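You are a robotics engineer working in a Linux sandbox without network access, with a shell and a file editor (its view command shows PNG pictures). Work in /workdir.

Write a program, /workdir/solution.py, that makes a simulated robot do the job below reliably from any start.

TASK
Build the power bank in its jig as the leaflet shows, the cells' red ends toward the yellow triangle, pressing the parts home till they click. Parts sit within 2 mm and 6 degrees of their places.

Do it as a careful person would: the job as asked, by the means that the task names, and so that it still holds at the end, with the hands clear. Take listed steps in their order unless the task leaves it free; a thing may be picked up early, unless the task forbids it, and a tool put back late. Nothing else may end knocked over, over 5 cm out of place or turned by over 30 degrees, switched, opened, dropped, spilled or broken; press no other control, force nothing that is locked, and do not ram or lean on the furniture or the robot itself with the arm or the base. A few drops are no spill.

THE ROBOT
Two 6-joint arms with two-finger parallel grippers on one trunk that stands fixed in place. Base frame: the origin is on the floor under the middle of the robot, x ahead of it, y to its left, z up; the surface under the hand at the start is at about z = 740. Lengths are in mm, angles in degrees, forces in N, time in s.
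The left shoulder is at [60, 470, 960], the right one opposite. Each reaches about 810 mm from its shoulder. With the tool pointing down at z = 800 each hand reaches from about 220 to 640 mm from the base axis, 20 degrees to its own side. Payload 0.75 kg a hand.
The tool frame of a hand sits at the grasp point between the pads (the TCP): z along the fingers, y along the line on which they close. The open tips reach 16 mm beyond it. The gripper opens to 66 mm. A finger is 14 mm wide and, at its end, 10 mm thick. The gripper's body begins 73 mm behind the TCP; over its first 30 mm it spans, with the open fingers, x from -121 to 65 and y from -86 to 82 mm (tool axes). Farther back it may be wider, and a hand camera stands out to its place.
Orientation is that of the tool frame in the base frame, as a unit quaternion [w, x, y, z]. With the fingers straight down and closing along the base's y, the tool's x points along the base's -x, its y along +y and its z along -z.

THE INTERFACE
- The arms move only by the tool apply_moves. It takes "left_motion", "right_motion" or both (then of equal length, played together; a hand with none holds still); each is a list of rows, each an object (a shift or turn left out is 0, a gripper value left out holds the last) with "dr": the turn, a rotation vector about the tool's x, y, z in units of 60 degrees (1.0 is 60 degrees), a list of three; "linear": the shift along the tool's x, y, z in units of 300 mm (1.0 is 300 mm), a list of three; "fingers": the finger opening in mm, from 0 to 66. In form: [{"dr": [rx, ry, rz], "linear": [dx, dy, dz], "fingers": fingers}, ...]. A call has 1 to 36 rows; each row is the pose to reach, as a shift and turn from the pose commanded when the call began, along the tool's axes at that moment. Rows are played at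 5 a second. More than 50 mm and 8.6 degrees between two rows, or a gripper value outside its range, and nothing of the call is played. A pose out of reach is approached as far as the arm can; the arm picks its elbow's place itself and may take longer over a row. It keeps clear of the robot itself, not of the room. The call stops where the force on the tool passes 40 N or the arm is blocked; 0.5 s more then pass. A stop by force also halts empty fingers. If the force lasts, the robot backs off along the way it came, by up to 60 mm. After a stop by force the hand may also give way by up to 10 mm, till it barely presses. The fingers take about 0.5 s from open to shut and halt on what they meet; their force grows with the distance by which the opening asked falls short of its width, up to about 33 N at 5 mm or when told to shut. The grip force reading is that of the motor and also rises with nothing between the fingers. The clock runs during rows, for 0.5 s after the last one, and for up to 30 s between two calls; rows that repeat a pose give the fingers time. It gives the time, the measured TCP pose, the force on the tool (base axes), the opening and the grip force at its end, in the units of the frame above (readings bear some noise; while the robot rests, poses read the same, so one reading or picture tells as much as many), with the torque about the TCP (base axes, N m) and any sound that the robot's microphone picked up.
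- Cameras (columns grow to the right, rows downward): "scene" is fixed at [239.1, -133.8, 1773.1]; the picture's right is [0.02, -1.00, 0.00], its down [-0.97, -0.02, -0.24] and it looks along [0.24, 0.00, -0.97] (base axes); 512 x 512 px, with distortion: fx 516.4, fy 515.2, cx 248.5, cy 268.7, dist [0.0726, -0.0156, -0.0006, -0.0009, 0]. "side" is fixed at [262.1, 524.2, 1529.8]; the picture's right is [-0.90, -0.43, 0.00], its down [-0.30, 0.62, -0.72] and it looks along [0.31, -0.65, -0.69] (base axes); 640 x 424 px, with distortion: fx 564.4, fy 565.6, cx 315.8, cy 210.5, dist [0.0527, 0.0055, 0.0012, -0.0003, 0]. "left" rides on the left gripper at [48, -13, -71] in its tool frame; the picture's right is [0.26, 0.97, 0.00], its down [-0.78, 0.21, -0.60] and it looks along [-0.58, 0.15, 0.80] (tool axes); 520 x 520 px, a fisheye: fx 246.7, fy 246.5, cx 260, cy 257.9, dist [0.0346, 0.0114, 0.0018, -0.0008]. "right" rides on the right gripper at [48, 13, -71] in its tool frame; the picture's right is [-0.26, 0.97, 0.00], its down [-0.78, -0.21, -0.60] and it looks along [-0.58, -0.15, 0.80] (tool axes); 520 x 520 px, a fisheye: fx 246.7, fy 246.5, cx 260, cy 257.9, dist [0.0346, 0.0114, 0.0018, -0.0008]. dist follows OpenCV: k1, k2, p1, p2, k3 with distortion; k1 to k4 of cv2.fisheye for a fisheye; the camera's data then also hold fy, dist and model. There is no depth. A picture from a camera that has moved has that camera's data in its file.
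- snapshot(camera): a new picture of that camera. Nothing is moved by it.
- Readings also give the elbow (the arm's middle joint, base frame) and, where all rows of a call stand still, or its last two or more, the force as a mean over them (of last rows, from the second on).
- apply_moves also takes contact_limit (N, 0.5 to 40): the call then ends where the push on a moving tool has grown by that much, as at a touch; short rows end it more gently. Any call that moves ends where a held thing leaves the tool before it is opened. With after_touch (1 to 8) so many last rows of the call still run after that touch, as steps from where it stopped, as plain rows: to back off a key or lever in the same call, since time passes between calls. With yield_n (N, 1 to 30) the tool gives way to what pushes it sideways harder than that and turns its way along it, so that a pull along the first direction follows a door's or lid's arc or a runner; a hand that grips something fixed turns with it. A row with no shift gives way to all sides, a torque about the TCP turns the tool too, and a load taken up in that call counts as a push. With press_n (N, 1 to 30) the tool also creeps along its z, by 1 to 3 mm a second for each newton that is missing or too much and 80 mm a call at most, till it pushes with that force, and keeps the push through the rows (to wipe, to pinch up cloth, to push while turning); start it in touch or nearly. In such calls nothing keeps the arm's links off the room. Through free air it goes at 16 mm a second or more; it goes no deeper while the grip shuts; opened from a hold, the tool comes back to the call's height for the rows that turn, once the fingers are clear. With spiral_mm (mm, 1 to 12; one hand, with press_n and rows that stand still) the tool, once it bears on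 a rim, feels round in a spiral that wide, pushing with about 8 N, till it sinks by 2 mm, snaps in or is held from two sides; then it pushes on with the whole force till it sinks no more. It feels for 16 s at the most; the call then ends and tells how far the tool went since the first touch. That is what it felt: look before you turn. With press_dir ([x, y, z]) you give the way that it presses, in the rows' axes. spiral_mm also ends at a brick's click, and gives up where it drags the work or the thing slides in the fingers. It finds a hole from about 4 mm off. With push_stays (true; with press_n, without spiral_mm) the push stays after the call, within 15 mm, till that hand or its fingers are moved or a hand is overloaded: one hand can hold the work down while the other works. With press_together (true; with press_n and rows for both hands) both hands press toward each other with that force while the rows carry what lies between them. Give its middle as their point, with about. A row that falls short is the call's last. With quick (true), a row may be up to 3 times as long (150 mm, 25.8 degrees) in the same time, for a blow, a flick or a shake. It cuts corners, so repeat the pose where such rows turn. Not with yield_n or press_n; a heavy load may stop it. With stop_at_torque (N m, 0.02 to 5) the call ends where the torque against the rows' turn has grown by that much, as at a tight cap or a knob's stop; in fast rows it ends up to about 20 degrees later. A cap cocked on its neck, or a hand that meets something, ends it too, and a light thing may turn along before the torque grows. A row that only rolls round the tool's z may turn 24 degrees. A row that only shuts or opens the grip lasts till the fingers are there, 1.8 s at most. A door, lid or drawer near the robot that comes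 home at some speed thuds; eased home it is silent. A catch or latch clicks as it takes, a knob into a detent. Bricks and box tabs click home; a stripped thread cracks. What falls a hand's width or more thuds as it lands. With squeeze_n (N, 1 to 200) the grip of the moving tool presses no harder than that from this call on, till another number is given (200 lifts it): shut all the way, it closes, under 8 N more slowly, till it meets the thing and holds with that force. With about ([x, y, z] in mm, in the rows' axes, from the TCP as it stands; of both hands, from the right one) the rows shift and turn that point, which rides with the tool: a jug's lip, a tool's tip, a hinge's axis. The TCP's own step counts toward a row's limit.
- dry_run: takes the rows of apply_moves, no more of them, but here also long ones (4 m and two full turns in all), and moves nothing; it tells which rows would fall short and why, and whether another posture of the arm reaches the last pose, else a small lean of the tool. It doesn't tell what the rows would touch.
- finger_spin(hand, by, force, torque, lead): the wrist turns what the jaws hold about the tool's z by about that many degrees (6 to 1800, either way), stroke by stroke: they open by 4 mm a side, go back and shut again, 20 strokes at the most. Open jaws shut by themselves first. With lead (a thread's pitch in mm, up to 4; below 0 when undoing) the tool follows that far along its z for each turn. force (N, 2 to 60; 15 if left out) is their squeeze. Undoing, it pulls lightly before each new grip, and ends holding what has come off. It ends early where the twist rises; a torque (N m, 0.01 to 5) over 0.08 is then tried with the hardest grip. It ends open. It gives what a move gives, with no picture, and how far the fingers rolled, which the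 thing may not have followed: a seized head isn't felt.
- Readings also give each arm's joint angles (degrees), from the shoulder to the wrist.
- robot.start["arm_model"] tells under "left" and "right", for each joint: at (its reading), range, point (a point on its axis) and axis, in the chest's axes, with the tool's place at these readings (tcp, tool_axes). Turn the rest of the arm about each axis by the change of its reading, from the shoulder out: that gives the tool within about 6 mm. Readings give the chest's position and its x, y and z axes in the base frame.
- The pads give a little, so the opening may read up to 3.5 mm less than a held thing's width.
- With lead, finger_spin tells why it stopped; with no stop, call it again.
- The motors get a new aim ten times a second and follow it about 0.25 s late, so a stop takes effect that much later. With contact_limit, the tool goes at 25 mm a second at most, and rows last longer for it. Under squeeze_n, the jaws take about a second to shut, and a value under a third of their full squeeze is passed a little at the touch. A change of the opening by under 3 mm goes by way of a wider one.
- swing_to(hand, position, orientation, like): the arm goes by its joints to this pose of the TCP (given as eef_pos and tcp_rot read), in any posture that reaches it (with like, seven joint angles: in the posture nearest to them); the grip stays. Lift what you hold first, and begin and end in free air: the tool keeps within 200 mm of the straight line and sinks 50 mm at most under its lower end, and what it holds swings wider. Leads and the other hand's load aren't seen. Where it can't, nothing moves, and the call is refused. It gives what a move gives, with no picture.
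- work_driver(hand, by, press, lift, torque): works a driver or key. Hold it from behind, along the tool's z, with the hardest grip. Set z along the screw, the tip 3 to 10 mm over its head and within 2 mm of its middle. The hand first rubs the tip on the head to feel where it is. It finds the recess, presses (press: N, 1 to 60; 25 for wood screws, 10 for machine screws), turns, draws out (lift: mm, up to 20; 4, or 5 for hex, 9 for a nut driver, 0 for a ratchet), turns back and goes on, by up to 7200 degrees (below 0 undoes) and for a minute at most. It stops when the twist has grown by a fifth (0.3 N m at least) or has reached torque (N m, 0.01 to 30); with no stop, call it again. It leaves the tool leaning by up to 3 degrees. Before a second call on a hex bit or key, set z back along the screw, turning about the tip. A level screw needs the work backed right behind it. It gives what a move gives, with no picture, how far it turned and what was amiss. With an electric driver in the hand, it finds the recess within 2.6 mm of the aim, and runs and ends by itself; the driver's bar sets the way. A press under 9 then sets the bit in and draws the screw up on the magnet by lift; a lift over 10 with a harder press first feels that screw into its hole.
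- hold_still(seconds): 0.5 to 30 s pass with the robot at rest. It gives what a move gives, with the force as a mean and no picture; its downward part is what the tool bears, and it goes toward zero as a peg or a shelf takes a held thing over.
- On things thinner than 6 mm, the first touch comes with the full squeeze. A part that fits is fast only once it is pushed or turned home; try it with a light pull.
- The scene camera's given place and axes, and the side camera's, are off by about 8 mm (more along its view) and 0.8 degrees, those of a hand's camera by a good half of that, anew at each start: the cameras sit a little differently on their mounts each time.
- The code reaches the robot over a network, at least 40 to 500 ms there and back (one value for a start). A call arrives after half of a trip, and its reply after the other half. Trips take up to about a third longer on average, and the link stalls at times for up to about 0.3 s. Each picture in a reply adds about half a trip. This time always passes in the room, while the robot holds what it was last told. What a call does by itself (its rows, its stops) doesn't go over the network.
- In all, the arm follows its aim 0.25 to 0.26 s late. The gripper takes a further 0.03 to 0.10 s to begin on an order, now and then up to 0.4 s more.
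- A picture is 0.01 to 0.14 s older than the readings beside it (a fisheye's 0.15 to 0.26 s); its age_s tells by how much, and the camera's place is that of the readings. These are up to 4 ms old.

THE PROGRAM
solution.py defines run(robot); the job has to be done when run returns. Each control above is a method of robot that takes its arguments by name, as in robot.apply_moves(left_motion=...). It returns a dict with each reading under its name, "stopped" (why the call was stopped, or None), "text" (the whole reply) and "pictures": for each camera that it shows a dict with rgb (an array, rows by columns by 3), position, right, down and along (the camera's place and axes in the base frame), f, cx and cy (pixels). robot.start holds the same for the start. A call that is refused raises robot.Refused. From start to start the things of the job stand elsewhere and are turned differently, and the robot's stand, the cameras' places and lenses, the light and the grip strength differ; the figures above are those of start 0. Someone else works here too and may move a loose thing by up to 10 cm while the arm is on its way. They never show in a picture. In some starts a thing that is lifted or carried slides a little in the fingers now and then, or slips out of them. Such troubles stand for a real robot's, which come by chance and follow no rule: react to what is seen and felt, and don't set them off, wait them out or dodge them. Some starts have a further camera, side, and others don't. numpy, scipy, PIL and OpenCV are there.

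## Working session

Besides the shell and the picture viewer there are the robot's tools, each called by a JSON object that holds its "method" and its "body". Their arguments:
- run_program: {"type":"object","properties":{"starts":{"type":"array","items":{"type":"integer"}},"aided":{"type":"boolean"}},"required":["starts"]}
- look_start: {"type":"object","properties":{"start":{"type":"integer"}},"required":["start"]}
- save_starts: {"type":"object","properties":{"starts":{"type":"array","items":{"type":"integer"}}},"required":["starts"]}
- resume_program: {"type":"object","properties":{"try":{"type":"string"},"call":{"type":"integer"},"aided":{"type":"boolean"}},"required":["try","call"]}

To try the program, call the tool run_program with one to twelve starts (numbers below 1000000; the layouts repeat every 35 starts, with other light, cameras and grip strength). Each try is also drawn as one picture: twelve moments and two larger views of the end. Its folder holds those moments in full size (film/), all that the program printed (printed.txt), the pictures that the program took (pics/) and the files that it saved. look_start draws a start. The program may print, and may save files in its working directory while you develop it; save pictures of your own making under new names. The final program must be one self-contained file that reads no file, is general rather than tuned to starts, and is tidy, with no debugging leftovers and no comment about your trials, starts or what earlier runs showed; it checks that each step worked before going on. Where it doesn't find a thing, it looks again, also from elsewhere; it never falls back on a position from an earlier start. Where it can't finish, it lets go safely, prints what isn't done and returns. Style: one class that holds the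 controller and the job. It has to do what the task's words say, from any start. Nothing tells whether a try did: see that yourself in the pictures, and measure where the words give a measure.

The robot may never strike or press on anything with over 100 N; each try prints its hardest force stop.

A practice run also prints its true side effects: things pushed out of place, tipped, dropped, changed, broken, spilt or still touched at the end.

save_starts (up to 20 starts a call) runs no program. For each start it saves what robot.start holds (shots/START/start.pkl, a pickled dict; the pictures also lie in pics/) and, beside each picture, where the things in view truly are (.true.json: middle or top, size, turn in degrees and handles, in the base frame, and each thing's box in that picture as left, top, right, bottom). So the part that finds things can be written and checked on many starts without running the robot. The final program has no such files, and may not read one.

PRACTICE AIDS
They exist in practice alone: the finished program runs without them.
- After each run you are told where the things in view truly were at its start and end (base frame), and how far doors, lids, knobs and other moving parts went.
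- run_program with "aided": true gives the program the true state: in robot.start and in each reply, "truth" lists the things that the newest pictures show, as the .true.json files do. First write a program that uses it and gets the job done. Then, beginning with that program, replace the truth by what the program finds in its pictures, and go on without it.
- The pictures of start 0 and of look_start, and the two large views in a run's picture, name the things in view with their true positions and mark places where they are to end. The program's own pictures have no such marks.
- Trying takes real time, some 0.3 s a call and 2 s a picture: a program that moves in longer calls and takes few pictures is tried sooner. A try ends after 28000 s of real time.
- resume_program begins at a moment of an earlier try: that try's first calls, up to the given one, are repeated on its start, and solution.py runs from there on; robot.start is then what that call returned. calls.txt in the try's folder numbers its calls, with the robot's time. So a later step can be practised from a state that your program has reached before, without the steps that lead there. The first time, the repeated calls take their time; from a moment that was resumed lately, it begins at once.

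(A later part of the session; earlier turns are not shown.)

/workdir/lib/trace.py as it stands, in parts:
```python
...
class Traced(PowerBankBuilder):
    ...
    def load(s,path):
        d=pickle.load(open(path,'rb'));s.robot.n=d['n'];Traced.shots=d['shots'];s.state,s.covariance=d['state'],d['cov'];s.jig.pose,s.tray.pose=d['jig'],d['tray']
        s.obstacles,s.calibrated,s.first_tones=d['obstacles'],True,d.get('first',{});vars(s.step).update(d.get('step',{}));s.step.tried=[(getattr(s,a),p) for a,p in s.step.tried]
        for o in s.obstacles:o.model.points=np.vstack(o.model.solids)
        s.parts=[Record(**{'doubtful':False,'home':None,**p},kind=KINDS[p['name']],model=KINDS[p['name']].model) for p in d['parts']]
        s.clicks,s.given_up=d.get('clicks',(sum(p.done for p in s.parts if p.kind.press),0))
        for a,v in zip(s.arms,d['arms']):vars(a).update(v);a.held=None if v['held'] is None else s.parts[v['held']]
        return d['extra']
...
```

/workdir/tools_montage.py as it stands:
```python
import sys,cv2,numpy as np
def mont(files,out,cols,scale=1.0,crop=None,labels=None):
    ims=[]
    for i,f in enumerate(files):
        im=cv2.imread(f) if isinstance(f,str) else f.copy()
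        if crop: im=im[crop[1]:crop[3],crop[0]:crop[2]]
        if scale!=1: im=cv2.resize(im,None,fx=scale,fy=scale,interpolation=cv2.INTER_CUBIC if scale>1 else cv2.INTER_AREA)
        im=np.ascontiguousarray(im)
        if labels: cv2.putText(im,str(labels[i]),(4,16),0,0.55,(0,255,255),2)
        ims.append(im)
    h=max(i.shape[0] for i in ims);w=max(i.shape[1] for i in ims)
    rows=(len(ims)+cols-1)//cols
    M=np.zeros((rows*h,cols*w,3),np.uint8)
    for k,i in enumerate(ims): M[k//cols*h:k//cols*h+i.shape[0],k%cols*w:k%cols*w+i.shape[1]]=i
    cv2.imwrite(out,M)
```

```bash
cd /workdir; cat > tl.py <<'EOF'
# tl.py run start [from to]: timeline of pictures with TCP
import sys,glob,json,re,numpy as np
run,s=sys.argv[1:3];lo,hi=(int(sys.argv[3]),int(sys.argv[4])) if len(sys.argv)>3 else (0,99999)
d='/workdir/runs/%s_start%s/'%(run,s)
calls=[l.split() for l in open(d+'calls.txt')]
snaps=[(int(c[0]),float(c[1])) for c in calls if c[3]=='snapshot']
fs=sorted([f for f in glob.glob(d+'pics/*.json') if not f.split('/')[-1].startswith('000')],key=lambda f:int(f.split('/')[-1].split('_')[0]))
assert len(fs)==len(snaps),(len(fs),len(snaps))
prev=0;out=[]
for f,(n,t) in zip(fs,snaps):
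    j=json.load(open(f));cam=f.split('_')[-1][:-5]
    if cam in('left','right'):
        sg=1 if cam=='left' else -1
        Rt=np.array([[0.26*sg,0.97,0],[-0.78,0.21*sg,-0.6],[-0.58,0.15*sg,0.8]]).T
        R=np.array([j['right'],j['down'],j['along']]).T@np.linalg.inv(Rt)
        p=np.array(j['position'])+R@(np.array([0,0,14])-[48,-13*sg,-71])
        txt='%s(%.0f %.0f %.0f)'%(cam[0],*p)
    else:txt=cam
    if lo<=n<=hi:out.append('%d+%d[%s]%s'%(n,n-prev,f.split('/')[-1].split('_')[0],txt))
    prev=n
print(' '.join(out))
EOF
./py tl.py 042 84 400 9999; echo; ./py tl.py 042 79 450 9999
```

```text
400+8[449]l(295 195 806) 409+9[458]l(480 32 804) 411+2[460]l(484 29 780) 420+9[470]l(479 34 779) 423+3[473]l(293 204 794) 425+2[475]l(295 202 786) 434+9[484]l(296 201 806) 445+11[496]l(580 16 801) 447+2[498]l(582 14 779) 458+11[509]l(582 15 777) 461+3[512]l(321 -45 777) 468+7[519]l(323 -46 785) 472+4[524]l(321 -52 804) 474+2[526]l(321 -50 776) 482+8[534]l(319 -49 776) 486+4[538]l(291 182 799) 488+2[540]l(292 182 790) 496+8[548]l(293 179 813) 518+22[571]l(298 178 801) 555+37[609]r(286 -173 798) 557+2[611]r(289 -167 772) 562+5[616]r(287 -169 781) 564+2[618]r(323 -44 775) 570+6[625]r(321 -43 783) 575+5[630]l(318 -44 805) 577+2[632]l(319 -50 780) 588+11[643]l(318 -47 784) 592+4[647]l(448 195 804) 594+2[649]l(449 194 798) 600+6[656]l(448 197 783) 604+4[660]l(451 197 809) 616+12[672]r(549 -140 798) 618+2[674]r(553 -136 776) 624+6[680]r(550 -140 776) 627+3[683]r(324 -44 775) 633+6[689]r(326 -42 788) 638+5[695]l(319 -38 804) 640+2[697]l(319 -41 779) 651+11[708]l(320 -41 786) 654+3[711]l(278 199 804) 656+2[713]l(277 202 797) 662+6[719]l(277 201 785) 666+4[723]l(276 199 814) 674+8[732]l(322 10 801) 676+2[734]l(325 6 778) 680+4[738]l(325 8 779) 683+3[741]l(361 197 798) 685+2[743]l(363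 196 797) 689+4[747]l(363 198 785) 694+5[752]l(362 197 802) 696+2[754]l(362 195 795) 700+4[758]l(362 197 786) 705+5[763]l(362 196 800) 707+2[765]l(361 197 792) 711+4[769]l(362 197 781) 715+4[773]l(361 196 809) 718+3[777]scene 727+9[786]r(481 -53 793) 729+2[788]r(483 -49 771) 742+13[801]r(478 -50 773) 744+2[803]r(319 -27 762) 750+6[809]r(319 -28 771) 755+5[814]l(314 -37 795) 757+2[816]l(315 -39 765) 765+8[825]l(316 -38 773) 768+3[828]l(296 201 805) 770+2[830]l(294 205 793) 779+9[839]l(293 201 815)

450+3[504]l(300 216 793) 452+2[506]l(302 218 781) 463+11[517]r(544 -73 799) 465+2[519]r(543 -76 768) 474+9[529]r(545 -73 770) 477+3[532]r(326 -40 772) 483+6[538]r(323 -43 781) 488+5[543]l(319 -34 800) 492+4[547]l(306 -32 781) 495+3[550]l(337 -37 790) 498+3[554]scene 501+3[557]r(286 -115 784) 504+3[560]r(292 -85 784) 508+4[564]r(294 -100 799) 510+2[566]r(296 -101 774) 514+4[570]r(295 -100 781) 516+2[572]r(337 -36 773) 522+6[578]r(337 -33 782) 527+5[584]l(341 -28 799) 529+2[586]l(340 -28 774) 534+5[591]l(339 -27 778) 537+3[594]l(295 193 802) 539+2[596]l(297 193 794) 541+2[598]l(292 193 799) 544+3[601]l(292 190 801) 546+2[603]l(295 189 792) 554+8[611]l(293 188 811) 559+5[617]scene 562+3[620]l(278 196 811) 565+3[623]l(310 193 811) 568+3[626]scene 571+3[629]l(261 252 783) 574+3[632]l(293 248 792) 578+4[636]r(320 -252 783) 581+3[639]r(320 -221 782) 583+2[641]r(319 -16 929) 585+2[643]r(248 15 787) 588+3[646]r(256 -14 785) 590+2[648]r(258 7 783) 593+3[652]r(257 43 786) 599+6[658]l(298 181 816) 601+2[660]l(298 181 791) 609+8[668]l(296 174 807) 612+3[671]l(297 203 808) 614+2[673]scene 618+4[677]l(281 140 785) 621+3[680]l(298 162 784) 623+2[682]l(294 147 787) 625+2[684]l(294 147 758) 631+6[690]l(292 148 769) 633+2[692]l(353 59 764) 639+6[698]l(354 57 779) 645+6[705]r(355 52 796) 647+2[707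]r(357 56 773) 651+4[711]r(355 55 775) 655+4[715]r(349 -35 777) 663+8[723]r(353 -31 789) 666+3[726]r(320 -33 788) 672+6[732]l(342 -30 798) 674+2[734]l(341 -33 774) 686+12[747]l(339 -30 775) 689+3[750]l(294 195 799) 691+2[752]l(295 194 792) 714+23[775]l(295 189 800) 753+39[815]r(620 -234 797) 755+2[817]r(623 -233 771) 765+10[828]r(624 -232 776) 769+4[832]r(322 -38 779) 775+6[838]r(321 -40 790) 780+5[843]l(322 -34 804) 782+2[845]l(323 -37 779) 788+6[851]l(322 -34 781) 791+3[854]l(448 202 802) 793+2[856]l(450 203 799) 799+6[862]l(450 203 783) 803+4[866]l(450 202 807) 815+12[879]r(596 -108 802) 817+2[881]r(600 -106 777) 826+9[890]r(597 -107 779) 830+4[894]r(319 -38 778) 836+6[900]r(319 -44 782) 841+5[905]l(321 -29 802) 843+2[907]l(324 -29 775) 853+10[917]l(323 -28 778) 856+3[921]l(279 211 802) 858+2[923]l(279 214 794) 864+6[929]l(281 213 783) 868+4[933]l(280 210 812) 877+9[942]l(330 21 799) 879+2[944]l(330 18 775) 885+6[950]l(328 19 777) 888+3[953]l(361 206 796) 890+2[955]l(363 206 793) 894+4[959]l(363 206 783) 899+5[964]l(363 205 800) 901+2[966]l(361 205 792) 905+4[970]l(364 204 786) 910+5[976]l(364 204 801) 912+2[978]l(363 206 790) 916+4[982]l(364 207 781) 920+4[986]l(363 205 807) 923+3[989]scene 945+22[1011]r(481 -58 796) 947+2[1013]r(484 -57 773) 957+10[1023]r(483 -57 773) 960+3[1026]r(324 -38 766) 966+6[1032]r(324 -38 776) 971+5[1037]l(326 -39 791) 973+2[1039]l(327 -41 763) 982+9[1049]l(324 -38 764) 986+4[1053]l(295 212 802) 988+2[1055]l(294 214 791) 995+7[1062]l(294 213 813)
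```

```bash
cd /workdir; ./py tl.py 042 90 0 9999 | tr ' ' '\n' | awk -F'[+[]' '$2>=17' | paste -sd' ' ; grep -hE -B7 "pressed button" runs/04[01]_start*/log.txt | grep -E "push|pressed|snap|pop|settle" | cut -c1-90 | head -120
```

```text
 408  1229   settle 1 [-0.3  -0.38  1.24]
 410  1233   push left 2.1666666666666665 [-0.27  0.19  0.13] [-4.1  7.2  6.1]
 411  1235   push left 4.333333333333333 [ 0.02 -0.13 -0.16] [ 0.9 -2.3  9.5]
 412  1238   push left 6.5 [ 0.05  0.61 -0.48] [-0.8  1.1 10.4]
      [413]  snap
 413  1240   push left 8.666666666666666 [ 0.26 -0.17 -1.73] [ 2.9 -5.9 14.2]
 414  1242  pressed button -1.7 clicked 
 520  1399   settle 2 [ 0.46 -0.21  0.32]
 522  1403   push left 2.1666666666666665 [0.1  0.78 1.03] [-0.1  1.5  7.2]
 523  1405   push left 4.333333333333333 [-0.62  1.63 -0.84] [ 3.8 -4.1  8.8]
      [524]  snap
 524  1406   push left 6.5 [-0.15  0.22 -1.27] [ 2.9 -6.2 16.5]
 525  1409  pressed button -1.3 clicked 
 518  1320   settle 1 [-0.05  0.1   0.31]
 520  1324   push left 2.1666666666666665 [-0.    0.9  -0.22] [-0.4  1.1  3.6]
 521  1326   push left 4.333333333333333 [-0.21  1.2  -1.22] [-4.7  6.3  8.1]
 522  1328   push left 6.5 [-0.23  1.33 -1.71] [-0.6  1.5 12. ]
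      [523]  snap
 523  1330   push left 8.666666666666666 [-0.58  0.22 -2.45] [ 2.   0.5 14.3]
 524  1332  pressed button -2.5 clicked 
 473  1279   settle 1 [-0.12 -0.88 -0.02]
 475  1283   push left 2.1666666666666665 [-0.67  0.52  2.2 ] [-3.8  6.4  4.9]
 476  1285   push left 4.333333333333333 [-0.49  0.65  1.9 ] [-3.1  4.6  7.7]
 477  1287   push left 6.5 [-0.28 -0.12  1.09] [ 3.  -3.7  9.2]
 478  1288   push left 8.666666666666666 [-0.29  0.27  0.19] [ 3.2 -5.7 11.2]
      [479]  snap
 479  1290   push left 10.833333333333332 [ 0.02 -0.39  0.19] [ 1.4 -1.9 16.5]
 480  1293  pressed button 0.2 clicked 
 522  1330   settle 1 [0.14 0.68 0.37]
 524  1334   push left 2.1666666666666665 [-0.12 -0.05  1.02] [ 0.8 -0.2  5.7]
 525  1335   push left 4.333333333333333 [-0.22  0.25  0.82] [-0.2 -0.3 10.1]
 526  1337   push left 6.5 [0.07 0.4  0.64] [ 1.9 -3.4 11.3]
 527  1339   push left 8.666666666666666 [-0.17  0.71 -0.55] [ 0.9 -1.4 13.3]
      [528]  snap
 528  1341   push left 10.833333333333332 [-0.14  0.06 -0.82] [-0.7 -0.1 17.3]
 529  1343  pressed button -0.8 clicked 
 410  1102   settle 1 [ 0.35 -0.   -0.04]
 412  1106   push left 2.1666666666666665 [ 0.14 -0.42  0.65] [ 0.9 -2.8  5.9]
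      [413]  snap
 413  1108   push left 4.333333333333333 [-0.35  0.8  -0.52] [-6.  10.5  5.8]
 414  1110  pressed button -0.5 clicked 
 437  1175   settle 1 [ 0.43  0.67 -0.06]
 439  1179   push right 2.1666666666666665 [-0.44 -0.88 -1.29] [-3.8 -7.4  5.1]
      [440]  snap
 440  1181   push right 4.333333333333333 [-0.05 -0.8  -2.52] [5.2 8.7 9.2]
 441  1183  pressed button -2.5 clicked 
 492  1358   settle 4 [ 0.05  0.79 -0.2 ]
 494  1362   push left 2.1666666666666665 [ 0.54 -0.6   0.2 ] [ 0.6 -0.7  6.2]
 495  1364   push left 4.333333333333333 [ 0.22  0.39 -0.39] [ 2.3 -3.7  9.1]
 496  1366   push left 6.5 [-0.27  0.27 -1.37] [-1.7  1.5  9.6]
      [497]  snap
 497  1368   push left 8.666666666666666 [-0.06  0.27 -1.57] [ 1.5 -3.1 13.1]
 498  1370  pressed button -1.6 clicked 
 470  1329   settle 4 [-0.01 -0.24 -0.42]
 477  1345   settle 1 [ 0.4  -0.01 -0.61]
      [479]  snap
 479  1349   push right 2.1666666666666665 [-0.   -0.44 -0.21] [ 6.5 12.6  8.7]
 480  1352  pressed button -0.2 clicked 
1080  3164   settle 1 [-0.54 -0.24 -0.58]
1082  3168   push left 2.1666666666666665 [-0.35  0.52  0.42] [-3.7  4.9  6.6]
1083  3170   push left 4.333333333333333 [-0.1   0.91  0.13] [-0.8  2.2  9.4]
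1084  3172   push left 6.5 [-0.58  2.22 -0.36] [-1.2  0.3 11.1]
1085  3174   push left 8.666666666666666 [-1.05  1.6  -1.49] [-1.4  1.6 11.6]
      [1086]  snap
1086  3176   push left 10.833333333333332 [-0.85  1.12 -1.82] [ 6.1 -7.1 17.8]
1087  3178  pressed button -1.8 clicked 
 709  1910   settle 1 [ 0.36  0.03 -0.53]
 711  1914   push left 2.1666666666666665 [-1.1   0.26 -0.43] [ 0.9 -1.3  6.5]
 712  1916   push left 4.333333333333333 [-0.22  1.04 -1.03] [ 1.8 -3.5 10.2]
      [713]  snap
 713  1918   push left 6.5 [-0.22  0.93 -1.03] [-1.7  2.1 12.5]
 714  1920  pressed button -1.0 clicked 
```

```bash
cd /workdir; ./py - <<'EOF'
import glob
from tools_montage import mont
import cv2
fs=['runs/042_start84/pics/%s_left.png'%n for n in (538,540,548,571,711,719)]+['runs/042_start79/pics/%s_left.png'%n for n in (750,752,775)]
ims=[cv2.resize(cv2.imread(f)[130:370,130:370],(400,400),interpolation=cv2.INTER_CUBIC) for f in fs]
mont(ims,'/workdir/v/b.png',3,labels=[f[14:16]+' '+f.split('/')[-1] for f in fs])
EOF
```

```text
(no output)
```

View /workdir/v/b.png

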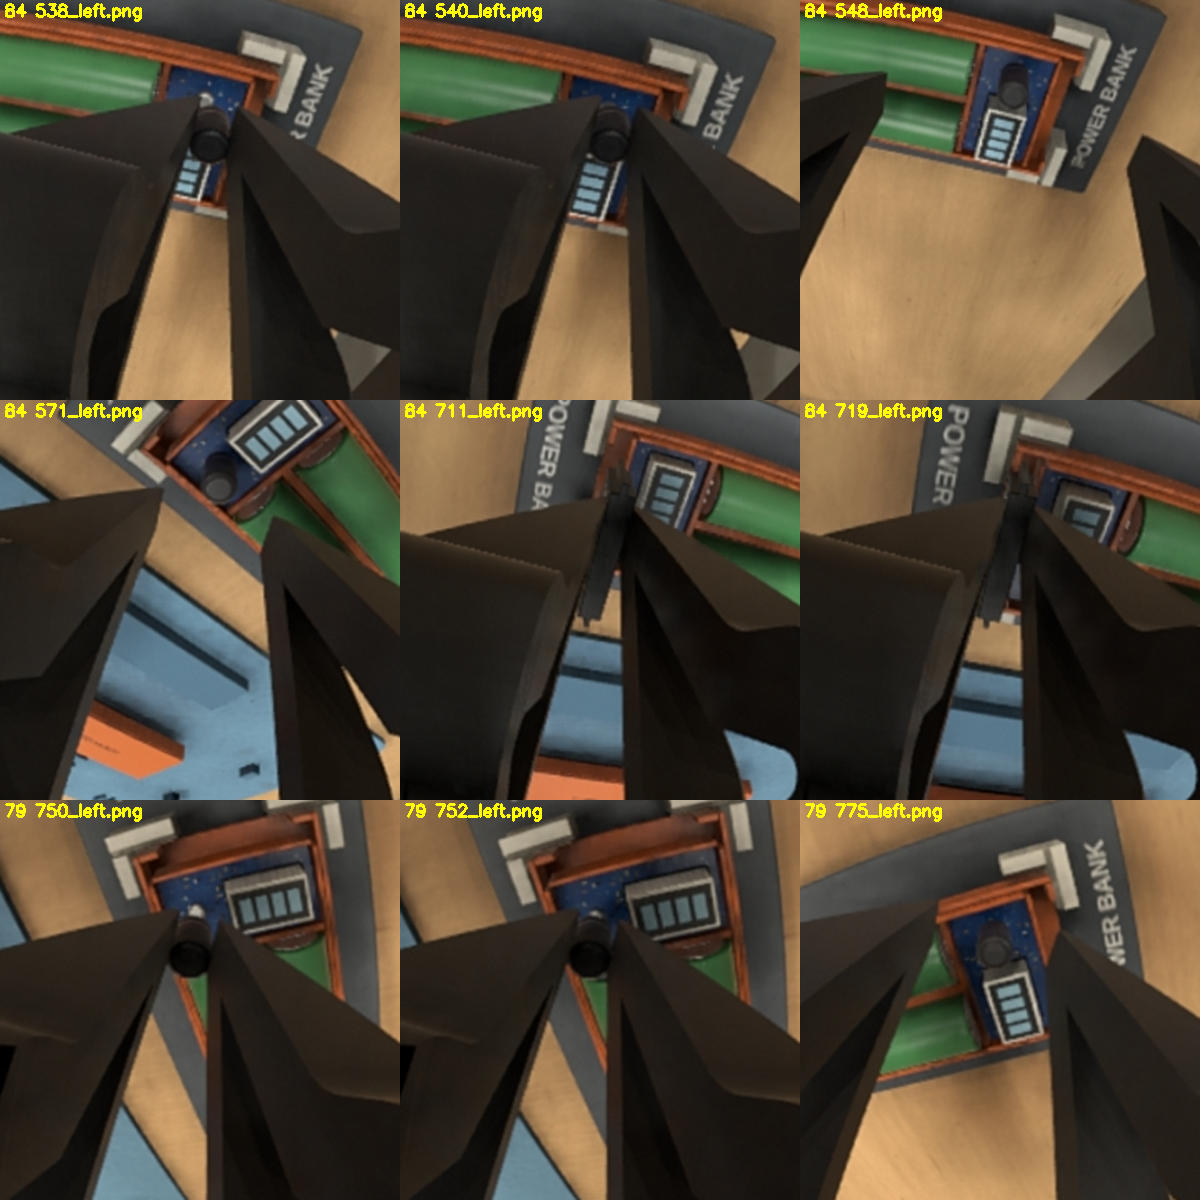

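```bash
cd /workdir; ls -d runs/03[4567]*; for f in runs/03[67]_start*/log.txt; do echo "== $f"; cut -c1-140 $f | grep -vE "refit|asm|held|locate" | tail -42; done; cat src/e_arms.py | sed -n 1,30p
```

```text
runs/034_start17
runs/035_start11
runs/035_start17
runs/035_start18
runs/035_start19
runs/035_start21
runs/035_start24
runs/035_start26
runs/035_start4
runs/036_start26
runs/037_start17
== runs/036_start26/log.txt
 645  1875   push left 4 [-1.34  1.09  0.11] [-2.6  2.3  4.2]
 646  1877   push left 8 [-0.96  1.   -0.31] [ 1.4 -3.  14.9]
 647  1879   push left 12 [-0.94  1.06 -0.41] [ 3.5 -6.2 18.2]
 648  1881   push left 16 [-1.17  0.66 -0.63] [-1.7  0.3 20.3]
      [649]  pop
 649  1883   push left 20 [-0.99  1.06 -1.15] [ 6.6 -7.9 24.7]
 650  1886 PRESS 6 indicator -1.1493612406922011 -1
 654  1898   settle 3 [ 0.37 -0.83  0.25]
 656  1903   push left 4 [-0.46 -0.02 -0.46] [-2.3  2.7  7. ]
 657  1905   push left 8 [-0.35 -0.02 -0.76] [-1.3 -0.6 11. ]
 658  1907   push left 12 [ 0.02 -0.29 -1.56] [ 4.  -7.  16.8]
 659  1910   push left 16 [-0.15  0.46 -1.14] [-3.1  2.8 16.5]
 660  1912   push left 20 [-0.11  0.15 -1.2 ] [ 0.4 -2.4 24.7]
 661  1914 PRESS 7 button -1.1986944251922296 0
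 663  1921   settle 1 [-0.35 -0.57  0.29]
 665  1926   push left 4 [ 0.54 -0.25  1.04] [ 3.4 -1.8  7.7]
 666  1928   push left 8 [ 0.75 -0.12  0.86] [ 8.1 -6.4 12.8]
 667  1930   push left 12 [ 0.65 -0.1   0.88] [-4.5  2.7 12.7]
 668  1932   push left 16 [ 0.72 -0.04  0.71] [ 5.  -3.7 17.8]
 669  1934   push left 20 [0.75 0.04 0.61] [ 6.6 -5.  21.2]
 670  1937 PRESS 8 torch panel 0.6062378517492562 0
 673  1948   settle 2 [ 0.51  0.31 -0.14]
 675  1952   push left 4 [-1.05  1.29 -0.86] [0.1 0.6 4.9]
 676  1954   push left 8 [-2.28  3.01 -5.27] [ 2.4 -2.6  5.9]
 677  1956   push left 12 [-2.89  3.68 -9.45] [-2.1 -0.3 10.4]
 678  1959 PRESS 9 port panel -9.449392689500769 0
 679  1959 truth [('lower she', 365.0, 201.0, 767.0, 0), ('lithium c', 410.0, 189.0, 771.0, 18), ('lithium c', 342.0, 212.0, 771.0, 36), ('l
 679  1959 PULL 9 port panel 3.4425424026410334
 684  1978 mishap the port panel is not where it was
 684  1978 RECOVER the port panel is not where it was
 686  1987 PULL 8 torch panel 3.446350626591083
 692  2005   settle 1 [-0.45 -0.15  0.94]
 695  2010 pulled torch panel 0 TRUE(449 202 791 h0 t6)
 695  2010  put_aside
 699  2017 PULL 7 button 2.0703730014317813e-06
 702  2026 mishap the button is not where it was
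 702  2026 RECOVER the button is not where it was
 704  2032 PULL 6 indicator 2.0703730014317813e-06
 706  2034 mishap the indicator is not where it was
 706  2034 RECOVER the indicator is not where it was
 708  2042 PULL 5 charge board inf
 708  2042 RECOVER None
== runs/037_start17/log.txt
 470  1357   push right 12 [-1.21 -0.97  0.01] [ 3.7  4.6 19.4]
 471  1360   push right 16 [-1.27 -1.07 -0.07] [ 3.3  5.1 22.3]
 472  1362   push right 20 [-1.26 -1.12 -0.06] [12. 15. 26.]
 473  1364   push right 24 [-1.34 -1.2  -0.15] [ 2.   3.7 27.7]
      [474] stopped in row 5 (right hand): the force on the tool passed its limit at 40 N (the readings are from after the stop); the comman
 474  1366 mishap the right arm was stopped: stopped in row 5 (right hand): the force on the tool passed its limit at 40 N (the readings are
 474  1366 RECOVER the right arm was stopped: stopped in row 5 (right hand): the force on the tool passed its limit at 40 N (the readings ar
 479  1379   settle 2 [ 0.3  -0.46  0.66]
 481  1384   push right 4 [-3.04 -2.69  0.11] [-7.3 -8.5  2.6]
 482  1386   push right 8 [-2.77 -1.71 -0.47] [ 6.2  7.4 13.7]
 483  1388   push right 12 [-2.85 -1.38 -0.47] [ 2.   4.4 17. ]
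 484  1390   push right 16 [-2.94 -1.48 -0.5 ] [ 3.7  3.2 19.6]
 485  1392   push right 20 [-2.98 -1.79 -0.66] [14.3 15.8 23.9]
 486  1395   push right 24 [-3.09 -2.17 -0.65] [11.2 13.4 25.5]
      [487] stopped in row 4 (right hand): the force on the tool passed its limit at 40 N (the readings are from after the stop); the comman
 487  1396 mishap the right arm was stopped: stopped in row 4 (right hand): the force on the tool passed its limit at 40 N (the readings are
 487  1396 RECOVER the right arm was stopped: stopped in row 4 (right hand): the force on the tool passed its limit at 40 N (the readings ar
 492  1411   settle 2 [0.24 0.4  0.66]
 494  1415   push right 4 [0.05 0.   0.54] [6.8 7.9 9.2]
 495  1418   push right 8 [-0.08 -0.07  0.58] [-0.4 -1.2 12. ]
 496  1420   push right 12 [-0.25 -0.35  0.4 ] [10.  14.5 17.4]
 497  1422   push right 16 [-0.52 -0.56  0.42] [ 2.9  3.2 19.8]
 498  1424   push right 20 [-0.71 -0.67  0.33] [ 6.7 10.1 24.4]
 499  1427 PRESS 6 indicator 0.3314580744373643 0
 503  1440   settle 3 [ 0.13 -0.08  0.13]
 505  1445   push right 4 [-0.59 -0.19  0.3 ] [5.8 7.9 8.2]
 506  1447   push right 8 [-0.48 -0.44  0.01] [-0.6 -1.2 11.2]
 507  1449   push right 12 [-0.42 -0.41 -0.36] [ 8.6 13.1 18.2]
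 508  1451   push right 16 [-0.58 -0.41 -0.14] [ 3.6  3.7 19.1]
 509  1453   push right 20 [-0.56 -0.57 -0.32] [ 7.2 11.7 24.5]
 510  1456 PRESS 7 button -0.32309870198787394 0
 511  1456 truth [('lower she', 414.0, 0.0, 767.0, 0), ('lithium c', 391.0, 11.0, 771.0, 126), ('lithium c', 460.0, -12.0, 771.0, 20), ('lit
 511  1456 PULL 7 button 4.730342037337466e-08
 521  1498   settle 3 [-0.49  0.37 -0.89]
 524  1502 pulled button 0 TRUE(345 -11 794 h60 t2)
 524  1502  put_aside
 526  1510   release (308.1 68.6 747.7 h-0.6 up1.00) seat (348.3 -14.8 776.2 h-0.3 up1.00) gap 7.6 [-2.4  4.9  6.4]
 529  1516 PULL 6 indicator 4.730342037337466e-08
 531  1519 mishap the indicator is not where it was
 531  1519 RECOVER the indicator is not where it was
 533  1527 PULL 5 charge board inf
 533  1527 RECOVER None
# ----------------------------------------------------------------------- arms
# Joint angles are in degrees: waist, shoulder, elbow, swivel, pitch and roll.

LINK, CRANK, HAND, TIP = 300.0, 60.0, 200.0, 16.0
REACH = 591.0
JOINT_LOW = np.array([-120, -95, 10, -150, 12, -168])
JOINT_HIGH = np.array([120, 69, 165, 150, 121, 168])
STIFFNESS = np.array([100, 265, 227, 37, 37, 20]) * 1000 * DEG
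FRICTION = np.array([0.09, 0.9, 0.3, 0.07, 0.14, 0.12])
DOWN = np.diag([-1.0, 1.0, -1.0, 1.0])


def tool_pose(shoulder, joints):
    waist, lift, elbow, swivel, pitch, roll = joints
    return (shift(*shoulder) @ turn(z=waist) @ turn(y=lift) @ shift(CRANK, 0, LINK) @ turn(y=elbow)
            @ shift(z=LINK) @ turn(z=swivel) @ turn(y=pitch) @ turn(z=roll) @ shift(z=HAND))


def joint_angles(shoulder, poses):
    """The joint angles for a tool pose, or for an array of them."""
    x, y, z = np.moveaxis(poses[..., :3, 3] - HAND * poses[..., :3, 2] - shoulder, -1, 0)
    upper, crank = np.hypot(LINK, CRANK), np.arctan2(CRANK, LINK)
    bend = np.arccos(np.clip((x * x + y * y + z * z - upper ** 2 - LINK ** 2) / (2 * upper * LINK), -1, 1))
    lift = np.arctan2(np.hypot(x, y), z) - np.arctan2(LINK * np.sin(bend), upper + LINK * np.cos(bend))
    waist = np.arctan2(y, x)
    cosine, sine = np.cos(waist)[..., None], np.sin(waist)[..., None]
    out = cosine * poses[..., 0, :] + sine * poses[..., 1, :]
    aside = cosine * poses[..., 1, :] - sine * poses[..., 0, :]
    cosine, sine = np.cos(lift + bend)[..., None], np.sin(lift + bend)[..., None]
    across, along = cosine * out - sine * poses[..., 2, :], sine * out + cosine * poses[..., 2, :]
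```

```bash
cd /workdir; ./py tl.py 042 90 0 9999 2>&1 | tr ' ' '\n' | awk -F'[+[]' '{ if ($2>=16 || $0 ~ /Error/) print p, $0; p=$0}' ; for f in runs/0{23,25,35}_start*/log.txt; do if grep -q "\] .*pop" $f; then echo "== $f"; grep -nE -B3 "\] .*pop" $f | cut -c1-110 | head -8; fi; done
```

```text
808) 555+16[611]r(685
== runs/023_start3/log.txt
217- 492  1299   asm 0.78 1003 jig [ 0.19 -0.46  0.85  1.07 -0.12 -0.07] shell in jig [-0.48  0.37  0.05]
218- 494  1302   held 0.86 214 gap 19.5 [ 0.01  0.   -0.04 -0.01  0.46 -0.03]  (297.4 105.3 780.0 h0.1 up1.00)
219- 494  1302   asm 0.73 991 jig [-0.12 -0.37  0.83  1.03 -0.24  0.02] shell in jig [-0.49  0.36  0.06]
220:      [496]  snap, pop
== runs/025_start1/log.txt
282- 621  1783   asm 0.40 641 jig [ 0.35  0.54 -0.12  0.06 -0.29  0.11] shell in jig [-0.25 -0.1   0.13]
283- 625  1800   settle 4 [-0.24 -0.31  0.05]
284- 626  1804 RECOVER the upper shell does not go in
285:      [627]  pop, pop
--
317- 688  1956   asm 0.43 428 jig [ 0.04  0.5   0.5  -0.46  0.34  0.16] shell in jig [-0.17  0.05  0.25]
318- 690  1960   held 0.61 64 gap 16.1 [ 0.06  0.07 -0.03 -0.05 -0.28 -0.18]  (350.0 63.9 789.6 h1.4 up1.00) T
319- 690  1960   asm 0.35 273 jig [-0.31  0.06  0.28 -0.52  0.2  -0.04] shell in jig [-0.17  0.05  0.25]
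== runs/025_start21/log.txt
238- 572  1598   settle 3 [-0.1  -0.2   1.06]
239- 574  1603   push left 4 [ 0.39  0.27 -0.64] [-1.1  0.9  6.3]
240- 575  1605   push left 8 [ 0.52  0.58 -1.13] [-1.1  0.7 11.6]
241:      [576]  snap, pop
--
255- 600  1668   locate button at [294.  91.] 0.65 m16 (294.0 91.5 776.0 h-0.0 up1.00) TRUE(294 90 777 h95 t0)
256- 602  1672   refit button 0.65 74 [ 0.65  0.01 -0.37 -0.02  0.02  0.05] (294.5 91.4 776.4 h-0.1 up1.00) TR
257- 604  1681   settle 2 [-0.38 -0.71 -0.4 ]
== runs/025_start25/log.txt
369- 799  2212   asm 0.73 261 jig [ 0.37  0.14  0.4  -0.41  0.27 -0.11] shell in jig [-0.26  0.29  0.08]
370- 802  2224   settle 3 [-0.07  0.11  0.4 ]
371- 804  2229 RECOVER the upper shell does not go in
372:      [805]  pop
== runs/025_start31/log.txt
295- 632  1645   asm 0.37 555 jig [-0.24  0.76 -0.13 -0.15  0.09  0.07] shell in jig [-0.3   0.56 -0.04]
296- 635  1656   settle 3 [ 0.51  0.05 -0.3 ]
297- 636  1661 RECOVER the upper shell does not go in
298:      [637]  pop, pop
--
333- 699  1796   asm 0.71 400 jig [ 0.58 -0.31 -0.01  1.38  0.33 -0.05] shell in jig [-0.03  0.23  0.03]
334- 700  1800   settle 1 [-0.02 -0.46  0.35]
335- 701  1802   release (288.2 107.6 786.3 h0.3 up1.00) seat (288.3 107.8 783.3 h0.4 up1.00) gap 15.9 [-6.1  
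== runs/035_start17/log.txt
203- 405  1213   asm 0.59 519 jig [-0.27  0.07  0.39  0.18  0.63  0.07] shell in jig [-0.28 -0.21 -0.08]
204- 409  1228   settle 4 [0.67 0.4  0.07]
205- 411  1234   push right 4 [-0.37 -0.72 -1.3 ] [4.4 5.3 6.8]
206:      [412]  snap, pop
207- 412  1236   push right 8 [-0.27 -0.87 -3.49] [ 6.7  9.4 11.3]
208- 413  1238   push right 12 [-0.54 -0.69 -4.17] [-3.  -4.3 16.5]
209- 414  1240   push right 16 [-0.42 -0.57 -4.35] [ 8.3 11.4 21.9]
210:      [416]  pop
== runs/035_start18/log.txt
258- 551  1432   held 0.75 430 gap 47.6 [-0.2  -0.17  0.51  0.03 -0.15 -0.07]  (409.7 44.2 796.1 h-0.2 up1.00)
259- 551  1432   asm 0.43 390 jig [-0.73  0.43  0.28  0.16  0.27  0.07] shell in jig [-0.35  0.05  0.1 ]
260- 555  1446   wiggle [0.21 1.63 0.91] -> [-1.09 -0.23 -5.22] [10.4 20.1  7.6]
261:      [558]  pop
--
290- 603  1560   push left 20 [-0.62  1.11  1.71] [ 17.  -14.6  20.3]
291- 607  1571   settle 1 [-0.3   0.24 -0.73]
292- 609  1575   push left 4 [-0.49  0.74 -1.66] [ 2.9 -2.9  9.6]
== runs/035_start19/log.txt
311- 916  2608   push left 12 [-0.26 -0.53 -1.61] [-2.4  1.1 20.2]
312-      [917]  snap
313- 917  2610   push left 16 [ 0.19 -0.85 -2.13] [ 3.8 -5.1 26.8]
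314:      [918]  pop
== runs/035_start21/log.txt
267- 567  1546   asm 0.31 440 jig [ 0.09  0.68 -0.21  0.23 -0.19 -0.26] shell in jig [ 0.03  0.38 -0.06]
268- 569  1548   held 0.69 539 gap 47.4 [ 0.01 -0.05 -0.12 -0.04 -0.01  0.01]  (363.9 104.4 790.3 h-1.2 up1.00
269- 569  1548   asm 0.41 541 jig [ 0.54  1.21 -1.31  0.12 -0.56 -0.62] shell in jig [ 0.01  0.51 -0.06]
270:      [572]  pop
== runs/035_start26/log.txt
254- 579  1726   asm 0.70 1210 jig [-0.25  1.39  0.15  0.43  0.11 -0.48] shell in jig [-0.22  0.39  0.  ]
255- 583  1741   wiggle [-0.24  0.66 -1.27] -> [-0.69  1.35 -5.47] [-4.   3.3  3.8]
256- 584  1742   release (278.7 203.4 773.0 h0.2 up1.00) seat (279.0 202.4 771.1 h0.1 up1.00) gap 4.9 [-6.8  9
257:      [585]  pop, pop
--
319- 690  2053   refit port panel 0.50 105 [ 0.52  0.05 -0.09 -0.    0.    1.12] (278.8 201.7 770.7 h0.9 up1.0
320- 690  2053   locate port panel at [279. 202.] 0.37 m30 (273.5 203.2 775.2 h-4.9 up0.29) TRUE(279 203 771 h
321- 693  2072   settle 3 [ 0.23 -0.18 -0.05]
```

```bash
cd /workdir; ./py tl.py 042 87 560 1000 | sed 's/\[[0-9]*\]//g'; echo; ./py tl.py 042 90 0 2300 | sed 's/\[[0-9]*\]//g' | cut -c1-14000
```

```text
561+3r(366 -230 783) 564+3r(365 -201 783) 566+2r(366 -215 926) 568+2r(527 -216 931) 571+3r(453 -40 795) 574+3r(444 -11 799) 577+3r(470 -41 783) 580+3r(469 -14 803) 586+6l(357 7 923) 588+2l(523 4 921) 593+5r(457 -88 784) 596+3r(455 -58 785) 598+2r(463 -149 784) 601+3r(466 -180 784) 605+4r(345 -9 834) 608+3r(318 7 832) 611+3scene 614+3r(276 -3 789) 617+3r(307 -1 785) 623+6l(291 8 791) 625+2l(293 5 766) 631+6l(293 4 772) 633+2l(343 89 762) 640+7l(343 86 773) 644+4l(340 91 783) 646+2l(340 92 759) 653+7l(338 95 762) 656+3l(338 94 758) 662+6l(337 92 767) 666+4l(343 91 789) 668+2l(343 92 761) 677+9l(346 90 771) 681+4l(449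 74 773) 689+8l(450 85 781) 692+3l(433 59 786) 694+2l(435 79 794) 696+2l(436 79 769) 704+8l(435 79 774) 706+2l(333 12 802) 708+2l(333 13 795) 714+6l(332 14 782) 718+4l(333 15 806) 729+11r(376 -190 798) 731+2r(377 -190 772) 736+5r(378 -189 781) 739+3r(412 -5 799) 741+2r(414 -2 796) 745+4r(413 -3 782) 750+5r(414 -3 800) 752+2r(415 -2 796) 756+4r(413 -3 778) 760+4r(413 -6 805) 777+17l(399 13 803) 780+3l(431 7 812) 796+16r(426 -5 808) 799+3r(399 -2 814) 811+12r(400 3 808) 814+3r(425 -10 812) 819+5l(396 9 813) 821+2l(397 6 792) 828+7l(393 10 786) 830+2l(395 10 789) 832+2l(395 8 786) 836+4l(396 8 777) 840+4l(394 8 801) 852+12l(401 0 806) 855+3l(430 17 808) 868+13l(404 15 809) 871+3l(427 4 808) 887+16r(401 -10 813) 890+3r(425 6 812) 892+2r(414 -6 808) 894+2r(416 -2 797) 901+7r(413 -5 792) 903+2r(412 -1 797) 905+2r(412 -2 790) 909+4r(415 -2 780) 913+4r(415 -3 805) 926+13r(421 -17 810) 929+3r(406 10 814) 947+18l(399 10 804) 950+3l(431 8 808) 963+13l(408 -4 805) 966+3l(422 24 807) 968+2l(396 7 813) 970+2l(397 6 789) 976+6l(395 9 786) 978+2l(396 9 790) 980+2l(397 8 786) 984+4l(397 7 776) 988+4l(395 7 799)

7+7scene 10+3l(372 191 895) 12+2l(314 210 817) 14+2l(373 228 806) 18+4l(290 150 854) 21+3l(411 209 806) 23+2l(324 209 793) 28+5r(343 -54 918) 30+2r(285 -116 826) 33+3r(465 -132 829) 37+4r(284 47 859) 40+3r(441 -73 817) 42+2r(265 -133 808) 45+3scene 46+1scene 49+3l(311 95 788) 52+3l(344 92 793) 54+2l(343 15 788) 57+3l(312 14 788) 61+4r(340 -210 780) 64+3r(339 -182 782) 66+2r(256 -202 778) 69+3r(290 -199 779) 72+3r(310 -99 780) 75+3r(309 -71 779) 81+6l(318 -70 782) 84+3l(301 -95 783) 88+4scene 91+3l(537 148 782) 94+3l(567 152 781) 98+4r(445 -201 778) 101+3r(444 -168 782) 106+5l(464 94 785) 109+3l(496 95 785) 115+6r(662 -167 794) 119+4r(685 -182 797) 124+5l(463 38 786) 127+3l(490 39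 787) 132+5r(464 -53 788) 135+3r(495 -52 787) 138+3r(256 12 783) 141+3r(254 44 781) 145+4scene 148+3r(364 -103 780) 151+3r(333 -105 781) 153+2r(341 -129 779) 156+3r(369 -122 779) 159+3r(320 -14 924) 162+3r(512 -122 782) 165+3r(522 -97 785) 171+6l(344 93 796) 173+2l(346 90 767) 179+6l(346 91 776) 181+2l(366 201 781) 183+2l(366 201 774) 189+6l(366 201 762) 193+4l(366 202 789) 199+6r(336 -105 789) 201+2r(337 -103 768) 206+5r(333 -103 772) 209+3r(321 -59 767) 215+6r(323 -57 772) 220+5l(321 -42 791) 222+2l(325 -49 769) 232+10l(323 -44 767) 235+3l(356 211 794) 237+2l(354 211 784) 245+8l(353 210 803) 256+11r(338 -192 785) 258+2r(343 -190 761) 265+7r(339 -193 771) 267+2r(321 -59 766) 274+7r(324 -55 774) 279+5l(327 -45 790) 281+2l(326 -47 770) 286+5l(325 -44 770) 289+3l(422 210 795) 291+2l(422 210 787) 300+9l(424 209 807) 314+14r(271 -198 788) 316+2r(269 -197 764) 323+7r(267 -196 770) 327+4r(321 -56 768) 334+7r(320 -57 774) 340+6l(316 -47 790) 342+2l(319 -48 768) 347+5l(320 -48 773) 350+3l(332 191 791) 352+2l(333 190 784) 360+8l(332 189 808) 372+12l(535 151 782) 374+2l(540 150 762) 382+8l(539 150 768) 385+3l(419 189 796) 387+2l(419 189 786) 397+10l(418 190 805) 410+13l(483 95 795) 412+2l(482 95 768) 422+10l(480 92 774) 425+3l(296 200 788) 427+2l(296 200 778) 435+8l(295 201 802) 448+13l(484 36 801) 450+2l(485 36 773) 458+8l(485 37 777) 461+3l(299 207 795) 463+2l(301 208 783) 474+11l(303 205 807) 489+15r(518 -112 799) 491+2r(519 -109 771) 499+8r(516 -111 773) 502+3r(317 -41 774) 508+6r(319 -43 778) 513+5l(318 -38 796) 515+2l(318 -44 772) 525+10l(319 -41 772) 528+3l(297 189 797) 530+2l(296 190 786) 539+9l(298 186 808) 555+16r(685 -167 797) 557+2r(687 -167 771) 566+9r(683 -167 770) 570+4r(316 -38 774) 576+6r(317 -32 786) 582+6l(317 -40 801) 584+2l(320 -39 774) 595+11l(320 -38 779) 599+4l(452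 200 804) 601+2l(450 199 796) 607+6l(448 200 780) 611+4l(446 198 806) 622+11r(445 -182 796) 624+2r(444 -182 770) 633+9r(442 -183 776) 636+3r(319 -40 773) 642+6r(320 -40 781) 647+5l(324 -29 797) 649+2l(322 -33 772) 659+10l(320 -31 778) 662+3l(282 205 803) 664+2l(280 207 795) 670+6l(280 207 781) 674+4l(280 208 810) 684+10l(327 16 795) 686+2l(328 12 773) 690+4l(327 16 776) 693+3l(364 203 794) 695+2l(365 202 791) 699+4l(365 200 783) 704+5l(365 201 797) 706+2l(364 201 788) 710+4l(364 202 777) 714+4l(363 202 806) 728+14r(479 -51 792) 730+2r(480 -48 771) 745+15r(466 -52 790) 748+3r(493 -54 789) 751+3scene 754+3l(319 7 780) 757+3l(303 -22 784) 759+2l(289 158 782) 762+3l(304 190 795) 764+2l(296 7 780) 767+3l(287 -21 783) 773+6r(320 -14 924) 775+2r(473 -58 782) 778+3r(498 -72 783) 782+4r(478 -51 794) 784+2r(478 -51 771) 790+6scene 793+3r(469 -65 788) 796+3r(493 -61 789) 799+3r(314 -21 783) 802+3r(299 7 782) 806+4scene 810+4l(298 160 779) 813+3l(297 189 792) 815+2l(379 53 782) 818+3l(366 24 782) 824+6r(319 -13 924) 826+2r(480 -12 927) 832+6l(400 161 780) 835+3l(400 194 795) 838+3l(428 163 782) 841+3l(438 192 793) 847+6r(478 -56 794) 849+2r(479 -51 772) 854+5r(475 -71 789) 857+3r(483 -46 786) 861+4scene 864+3r(305 -24 781) 867+3r(308 9 786) 872+5l(287 193 794) 875+3l(296 161 781) 877+2l(371 23 783) 880+3l(372 53 782) 885+5r(323 -13 925) 887+2r(484 -10 926) 893+6l(405 162 781) 896+3l(414 192 793) 898+2l(430 193 794) 901+3l(428 163 780) 903+2l(305 200 925) 905+2l(255 121 781) 908+3l(291 124 782) 910+2l(285 201 781) 913+3l(255 202 780) 915+2l(292 207 821) 917+2l(296 208 795) 931+14scene 934+3l(281 209 812) 937+3l(311 204 813) 940+3l(308 5 781) 943+3l(305 -23 781) 947+4scene 950+3l(286 167 780) 953+3l(309 182 795) 955+2l(385 46 782) 958+3l(358 30 783) 963+5r(321 -13 925) 965+2r(479 -51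 784) 968+3r(496 -74 783) 971+3r(482 -10 917) 975+4l(391 191 789) 978+3l(393 166 796) 980+2l(417 173 796) 983+3l(443 188 796) 986+3l(307 200 926) 988+2l(260 132 777) 991+3l(284 114 782) 993+2l(302 120 782) 996+3l(272 122 780) 998+2l(465 203 922) 1003+5r(478 -89 785) 1006+3r(488 -62 781) 1013+7l(293 207 825) 1015+2l(292 210 801) 1029+14l(280 215 817) 1032+3l(306 203 815) 1035+3scene 1038+3r(317 -15 782) 1041+3r(291 -1 781) 1043+2r(360 50 783) 1046+3r(380 24 782) 1048+2r(320 -24 781) 1051+3r(320 7 782) 1053+2r(321 -14 919) 1055+2r(475 -62 785) 1058+3r(501 -62 785) 1061+3r(298 152 788) 1064+3r(294 177 786) 1067+3r(482 -9 918) 1072+5l(390 171 794) 1075+3l(418 185 797) 1080+5scene 1083+3l(306 219 814) 1086+3l(281 199 818) 1088+2l(297 -16 785) 1091+3l(322 -3 784) 1094+3scene 1097+3r(287 -22 781) 1100+3r(294 8 783) 1103+3r(372 24 785) 1106+3r(368 52 787) 1109+3r(320 -14 917) 1114+5l(469 -44 779) 1117+3l(491 -59 787) 1121+4l(293 163 782) 1124+3l(310 190 795) 1129+5r(483 -10 929) 1133+4l(398 196 792) 1136+3l(405 162 783) 1138+2l(436 165 780) 1141+3l(423 189 795) 1143+2l(306 201 924) 1148+5r(259 112 788) 1151+3r(282 122 788) 1156+5l(257 207 780) 1159+3l(285 201 781) 1161+2l(259 201 800) 1163+2l(260 202 773) 1174+11l(256 209 791) 1177+3l(282 193 796) 1180+3scene 1183+3l(324 -17 782) 1186+3l(305 4 782) 1188+2l(290 5 781) 1191+3l(297 -23 780) 1194+3l(364 53 781) 1197+3l(372 22 781) 1203+6r(320 -14 925) 1205+2r(475 -69 782) 1208+3r(491 -52 784) 1211+3r(290 157 784) 1214+3r(287 177 802) 1217+3r(483 -9 928) 1220+3r(395 153 796) 1225+5l(411 192 792) 1227+2l(444 179 794) 1231+4l(418 163 793) 1233+2l(305 202 926) 1235+2l(260 116 783) 1238+3l(286 131 782) 1241+3l(462 200 924) 1243+2l(457 -62 787) 1246+3l(490 -65 795) 1250+4l(260 201 817) 1252+2l(260 201 790) 1261+9scene 1263+2l(264 221 805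) 1267+4r(267 173 800) 1270+3r(321 5 784) 1273+3r(297 -19 783) 1276+3scene 1279+3r(383 30 785) 1282+3r(356 46 782) 1284+2r(286 8 785) 1287+3r(293 -23 783) 1289+2r(320 -17 917) 1291+2r(471 -57 780) 1294+3r(500 -71 785) 1300+6l(305 159 783) 1303+3l(305 196 794) 1307+4r(483 -10 927) 1312+5l(391 185 794) 1315+3l(414 160 797) 1318+3l(417 186 796) 1321+3l(439 163 783) 1324+3l(306 201 925) 1329+5r(257 115 784) 1332+3r(286 120 791) 1337+5l(464 202 924) 1342+5r(483 -90 784) 1345+3r(481 -61 784) 1347+2r(478 -63 782) 1361+14l(449 -38 778) 1364+3l(473 -58 788) 1368+4scene 1371+3l(316 3 779) 1374+3l(299 -23 783) 1376+2l(364 25 781) 1379+3l(381 52 780) 1384+5r(320 -14 925) 1386+2r(440 -61 783) 1389+3r(473 -58 787) 1392+3r(304 154 795) 1395+3r(292 179 792) 1399+4r(459 -56 789) 1401+2r(451 -56 762) 1410+9r(446 -58 764) 1414+4r(320 -46 759) 1424+10r(436 -51 784) 1427+3r(464 -66 783) 1430+3scene 1433+3l(289 -6 783) 1436+3l(319 -9 782) 1438+2l(389 38 779) 1441+3l(355 41 780) 1446+5r(321 -15 925) 1448+2r(289 153 781) 1453+5l(318 184 793) 1458+5r(446 -56 791) 1460+2r(446 -55 765) 1464+4r(446 -58 770) 1474+10l(434 -44 786) 1477+3l(461 -52 792) 1480+3scene 1483+3r(286 -8 781) 1486+3r(318 -6 783) 1488+2r(325 -21 785) 1491+3r(310 3 782) 1493+2r(320 -15 919) 1495+2r(282 165 795) 1498+3r(310 162 800) 1501+3r(481 -9 922) 1506+5l(412 177 791) 1511+5r(383 150 792) 1516+5l(305 201 924) 1518+2l(259 191 781) 1521+3l(286 207 795) 1524+3l(266 195 821) 1526+2l(264 197 794) 1538+12l(257 182 812) 1541+3l(273 209 809) 1544+3scene 1547+3r(438 -62 784) 1550+3r(465 -51 785) 1555+5l(290 2 783) 1558+3l(317 -18 781) 1560+2l(266 191 814) 1562+2l(265 197 795) 1571+9scene 1575+4r(246 183 806) 1578+3r(278 186 810) 1581+3r(443 -74 782) 1584+3r(461 -46 782) 1588+4scene 1591+3l(316 -1 783) 1594+3l(289 -17 782) 1598+4l(264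 197 815) 1600+2l(264 200 791) 1611+11l(255 200 809) 1614+3l(287 200 809) 1617+3scene 1620+3l(431 -57 793) 1623+3l(458 -41 791) 1628+5r(290 1 782) 1631+3r(310 -21 783) 1633+2r(363 27 784) 1636+3r(380 46 787) 1641+5l(266 197 808) 1652+11l(247 210 809) 1655+3l(272 194 808) 1658+3scene 1661+3l(439 -39 780) 1664+3l(457 -57 790) 1667+3l(306 7 782) 1670+3l(303 -23 779) 1676+6r(378 24 783) 1679+3r(361 51 785) 1681+2r(319 -14 920) 1683+2r(282 158 790) 1686+3r(305 174 809) 1689+3r(484 -11 921) 1694+5l(415 171 791) 1697+3l(399 190 796) 1699+2l(406 158 783) 1704+5scene 1707+3r(392 140 783) 1712+5l(415 178 798) 1715+3l(435 -45 785) 1718+3l(460 -49 788) 1721+3scene 1725+4r(276 173 796) 1728+3r(303 158 802) 1731+3r(287 -12 784) 1734+3r(317 1 783) 1737+3r(322 -14 920) 1739+2r(483 -10 927) 1744+5l(305 200 924) 1746+2l(267 135 780) 1749+3l(286 114 781) 1751+2l(381 31 780) 1754+3l(365 53 782) 1756+2l(465 201 922) 1761+5l(406 151 786) 1764+3l(408 182 793) 1766+2scene 1769+3r(462 -70 783) 1772+3r(444 -44 784) 1774+2r(280 173 798) 1777+3r(290 151 791) 1779+2r(301 -24 783) 1782+3r(302 8 784) 1784+2r(319 -15 920) 1786+2r(481 -9 926) 1789+3r(378 172 799) 1792+3r(400 155 805) 1797+5l(304 202 924) 1802+5r(288 113 790) 1805+3r(259 124 793) 1807+2r(251 180 796) 1810+3r(278 188 800) 1815+5l(466 201 925) 1817+2l(372 53 785) 1820+3l(370 27 782) 1824+4l(398 154 795) 1827+3l(422 173 795) 1830+3scene 1833+3r(436 -59 782) 1836+3r(466 -56 784) 1841+5l(281 190 793) 1844+3l(311 164 796) 1846+2l(315 -16 782) 1849+3l(297 3 783) 1851+2l(261 200 803) 1853+2l(262 200 778) 1862+9scene 1864+2l(260 215 795) 1867+3l(268 184 797) 1869+2l(436 -59 788) 1872+3l(454 -39 791) 1875+3scene 1878+3l(289 160 782) 1881+3l(299 188 793) 1883+2l(309 7 782) 1886+3l(294 -22 783) 1892+6r(319 -17 925) 1894+2r(479 -14 929) 1897+3r(398 166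 799) 1900+3r(377 157 793) 1905+5l(262 202 787) 1911+6l(255 192 792) 1914+3l(278 214 798) 1917+3scene 1920+3r(450 -69 784) 1923+3r(450 -43 789) 1929+6l(314 176 796) 1932+3l(282 169 795) 1937+5r(313 -12 782) 1940+3r(291 9 783) 1946+6l(260 201 787) 1961+15r(272 191 797) 1964+3r(242 189 799) 1967+3scene 1970+3l(428 -45 774) 1974+4l(456 -55 781) 1978+4l(286 -9 783) 1981+3l(313 -1 780) 1983+2l(387 45 781) 1986+3l(360 30 779) 1991+5r(451 -60 789) 1993+2r(456 -58 767) 2004+11r(454 -59 766) 2011+7r(439 -51 781) 2014+3r(469 -65 783) 2017+3scene 2020+3r(284 -18 782) 2023+3r(312 4 784) 2025+2r(325 2 781) 2028+3r(306 -24 783) 2030+2r(319 -14 920) 2034+4l(292 197 791) 2037+3l(302 161 784) 2043+6r(484 -11 930) 2048+5l(390 180 793) 2051+3l(424 178 796) 2054+3l(307 199 926) 2056+2l(265 110 778) 2059+3l(282 137 783) 2061+2l(259 206 779) 2064+3l(288 198 782) 2067+3l(464 201 924) 2072+5r(351 38 781) 2075+3r(381 38 785) 2080+5scene 2083+3r(444 -66 784) 2086+3r(469 -49 784) 2089+3scene 2092+3l(285 -15 778) 2095+3l(308 4 780) 2098+3l(316 -26 784) 2101+3l(314 6 779) 2106+5r(319 -15 926) 2109+3r(297 155 790) 2112+3r(295 180 797) 2115+3r(480 -11 919) 2117+2r(376 163 802) 2120+3r(402 159 806) 2125+5l(303 201 924) 2130+5r(265 104 786) 2133+3r(282 126 791) 2135+2r(447 -58 791) 2137+2r(447 -59 764) 2141+4r(446 -58 770) 2143+2r(317 -61 765) 2150+7r(320 -57 772) 2155+5l(333 -57 786) 2157+2l(332 -58 762) 2164+7l(332 -60 763) 2167+3l(301 206 801) 2169+2l(301 207 790) 2180+11l(301 209 814)
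```

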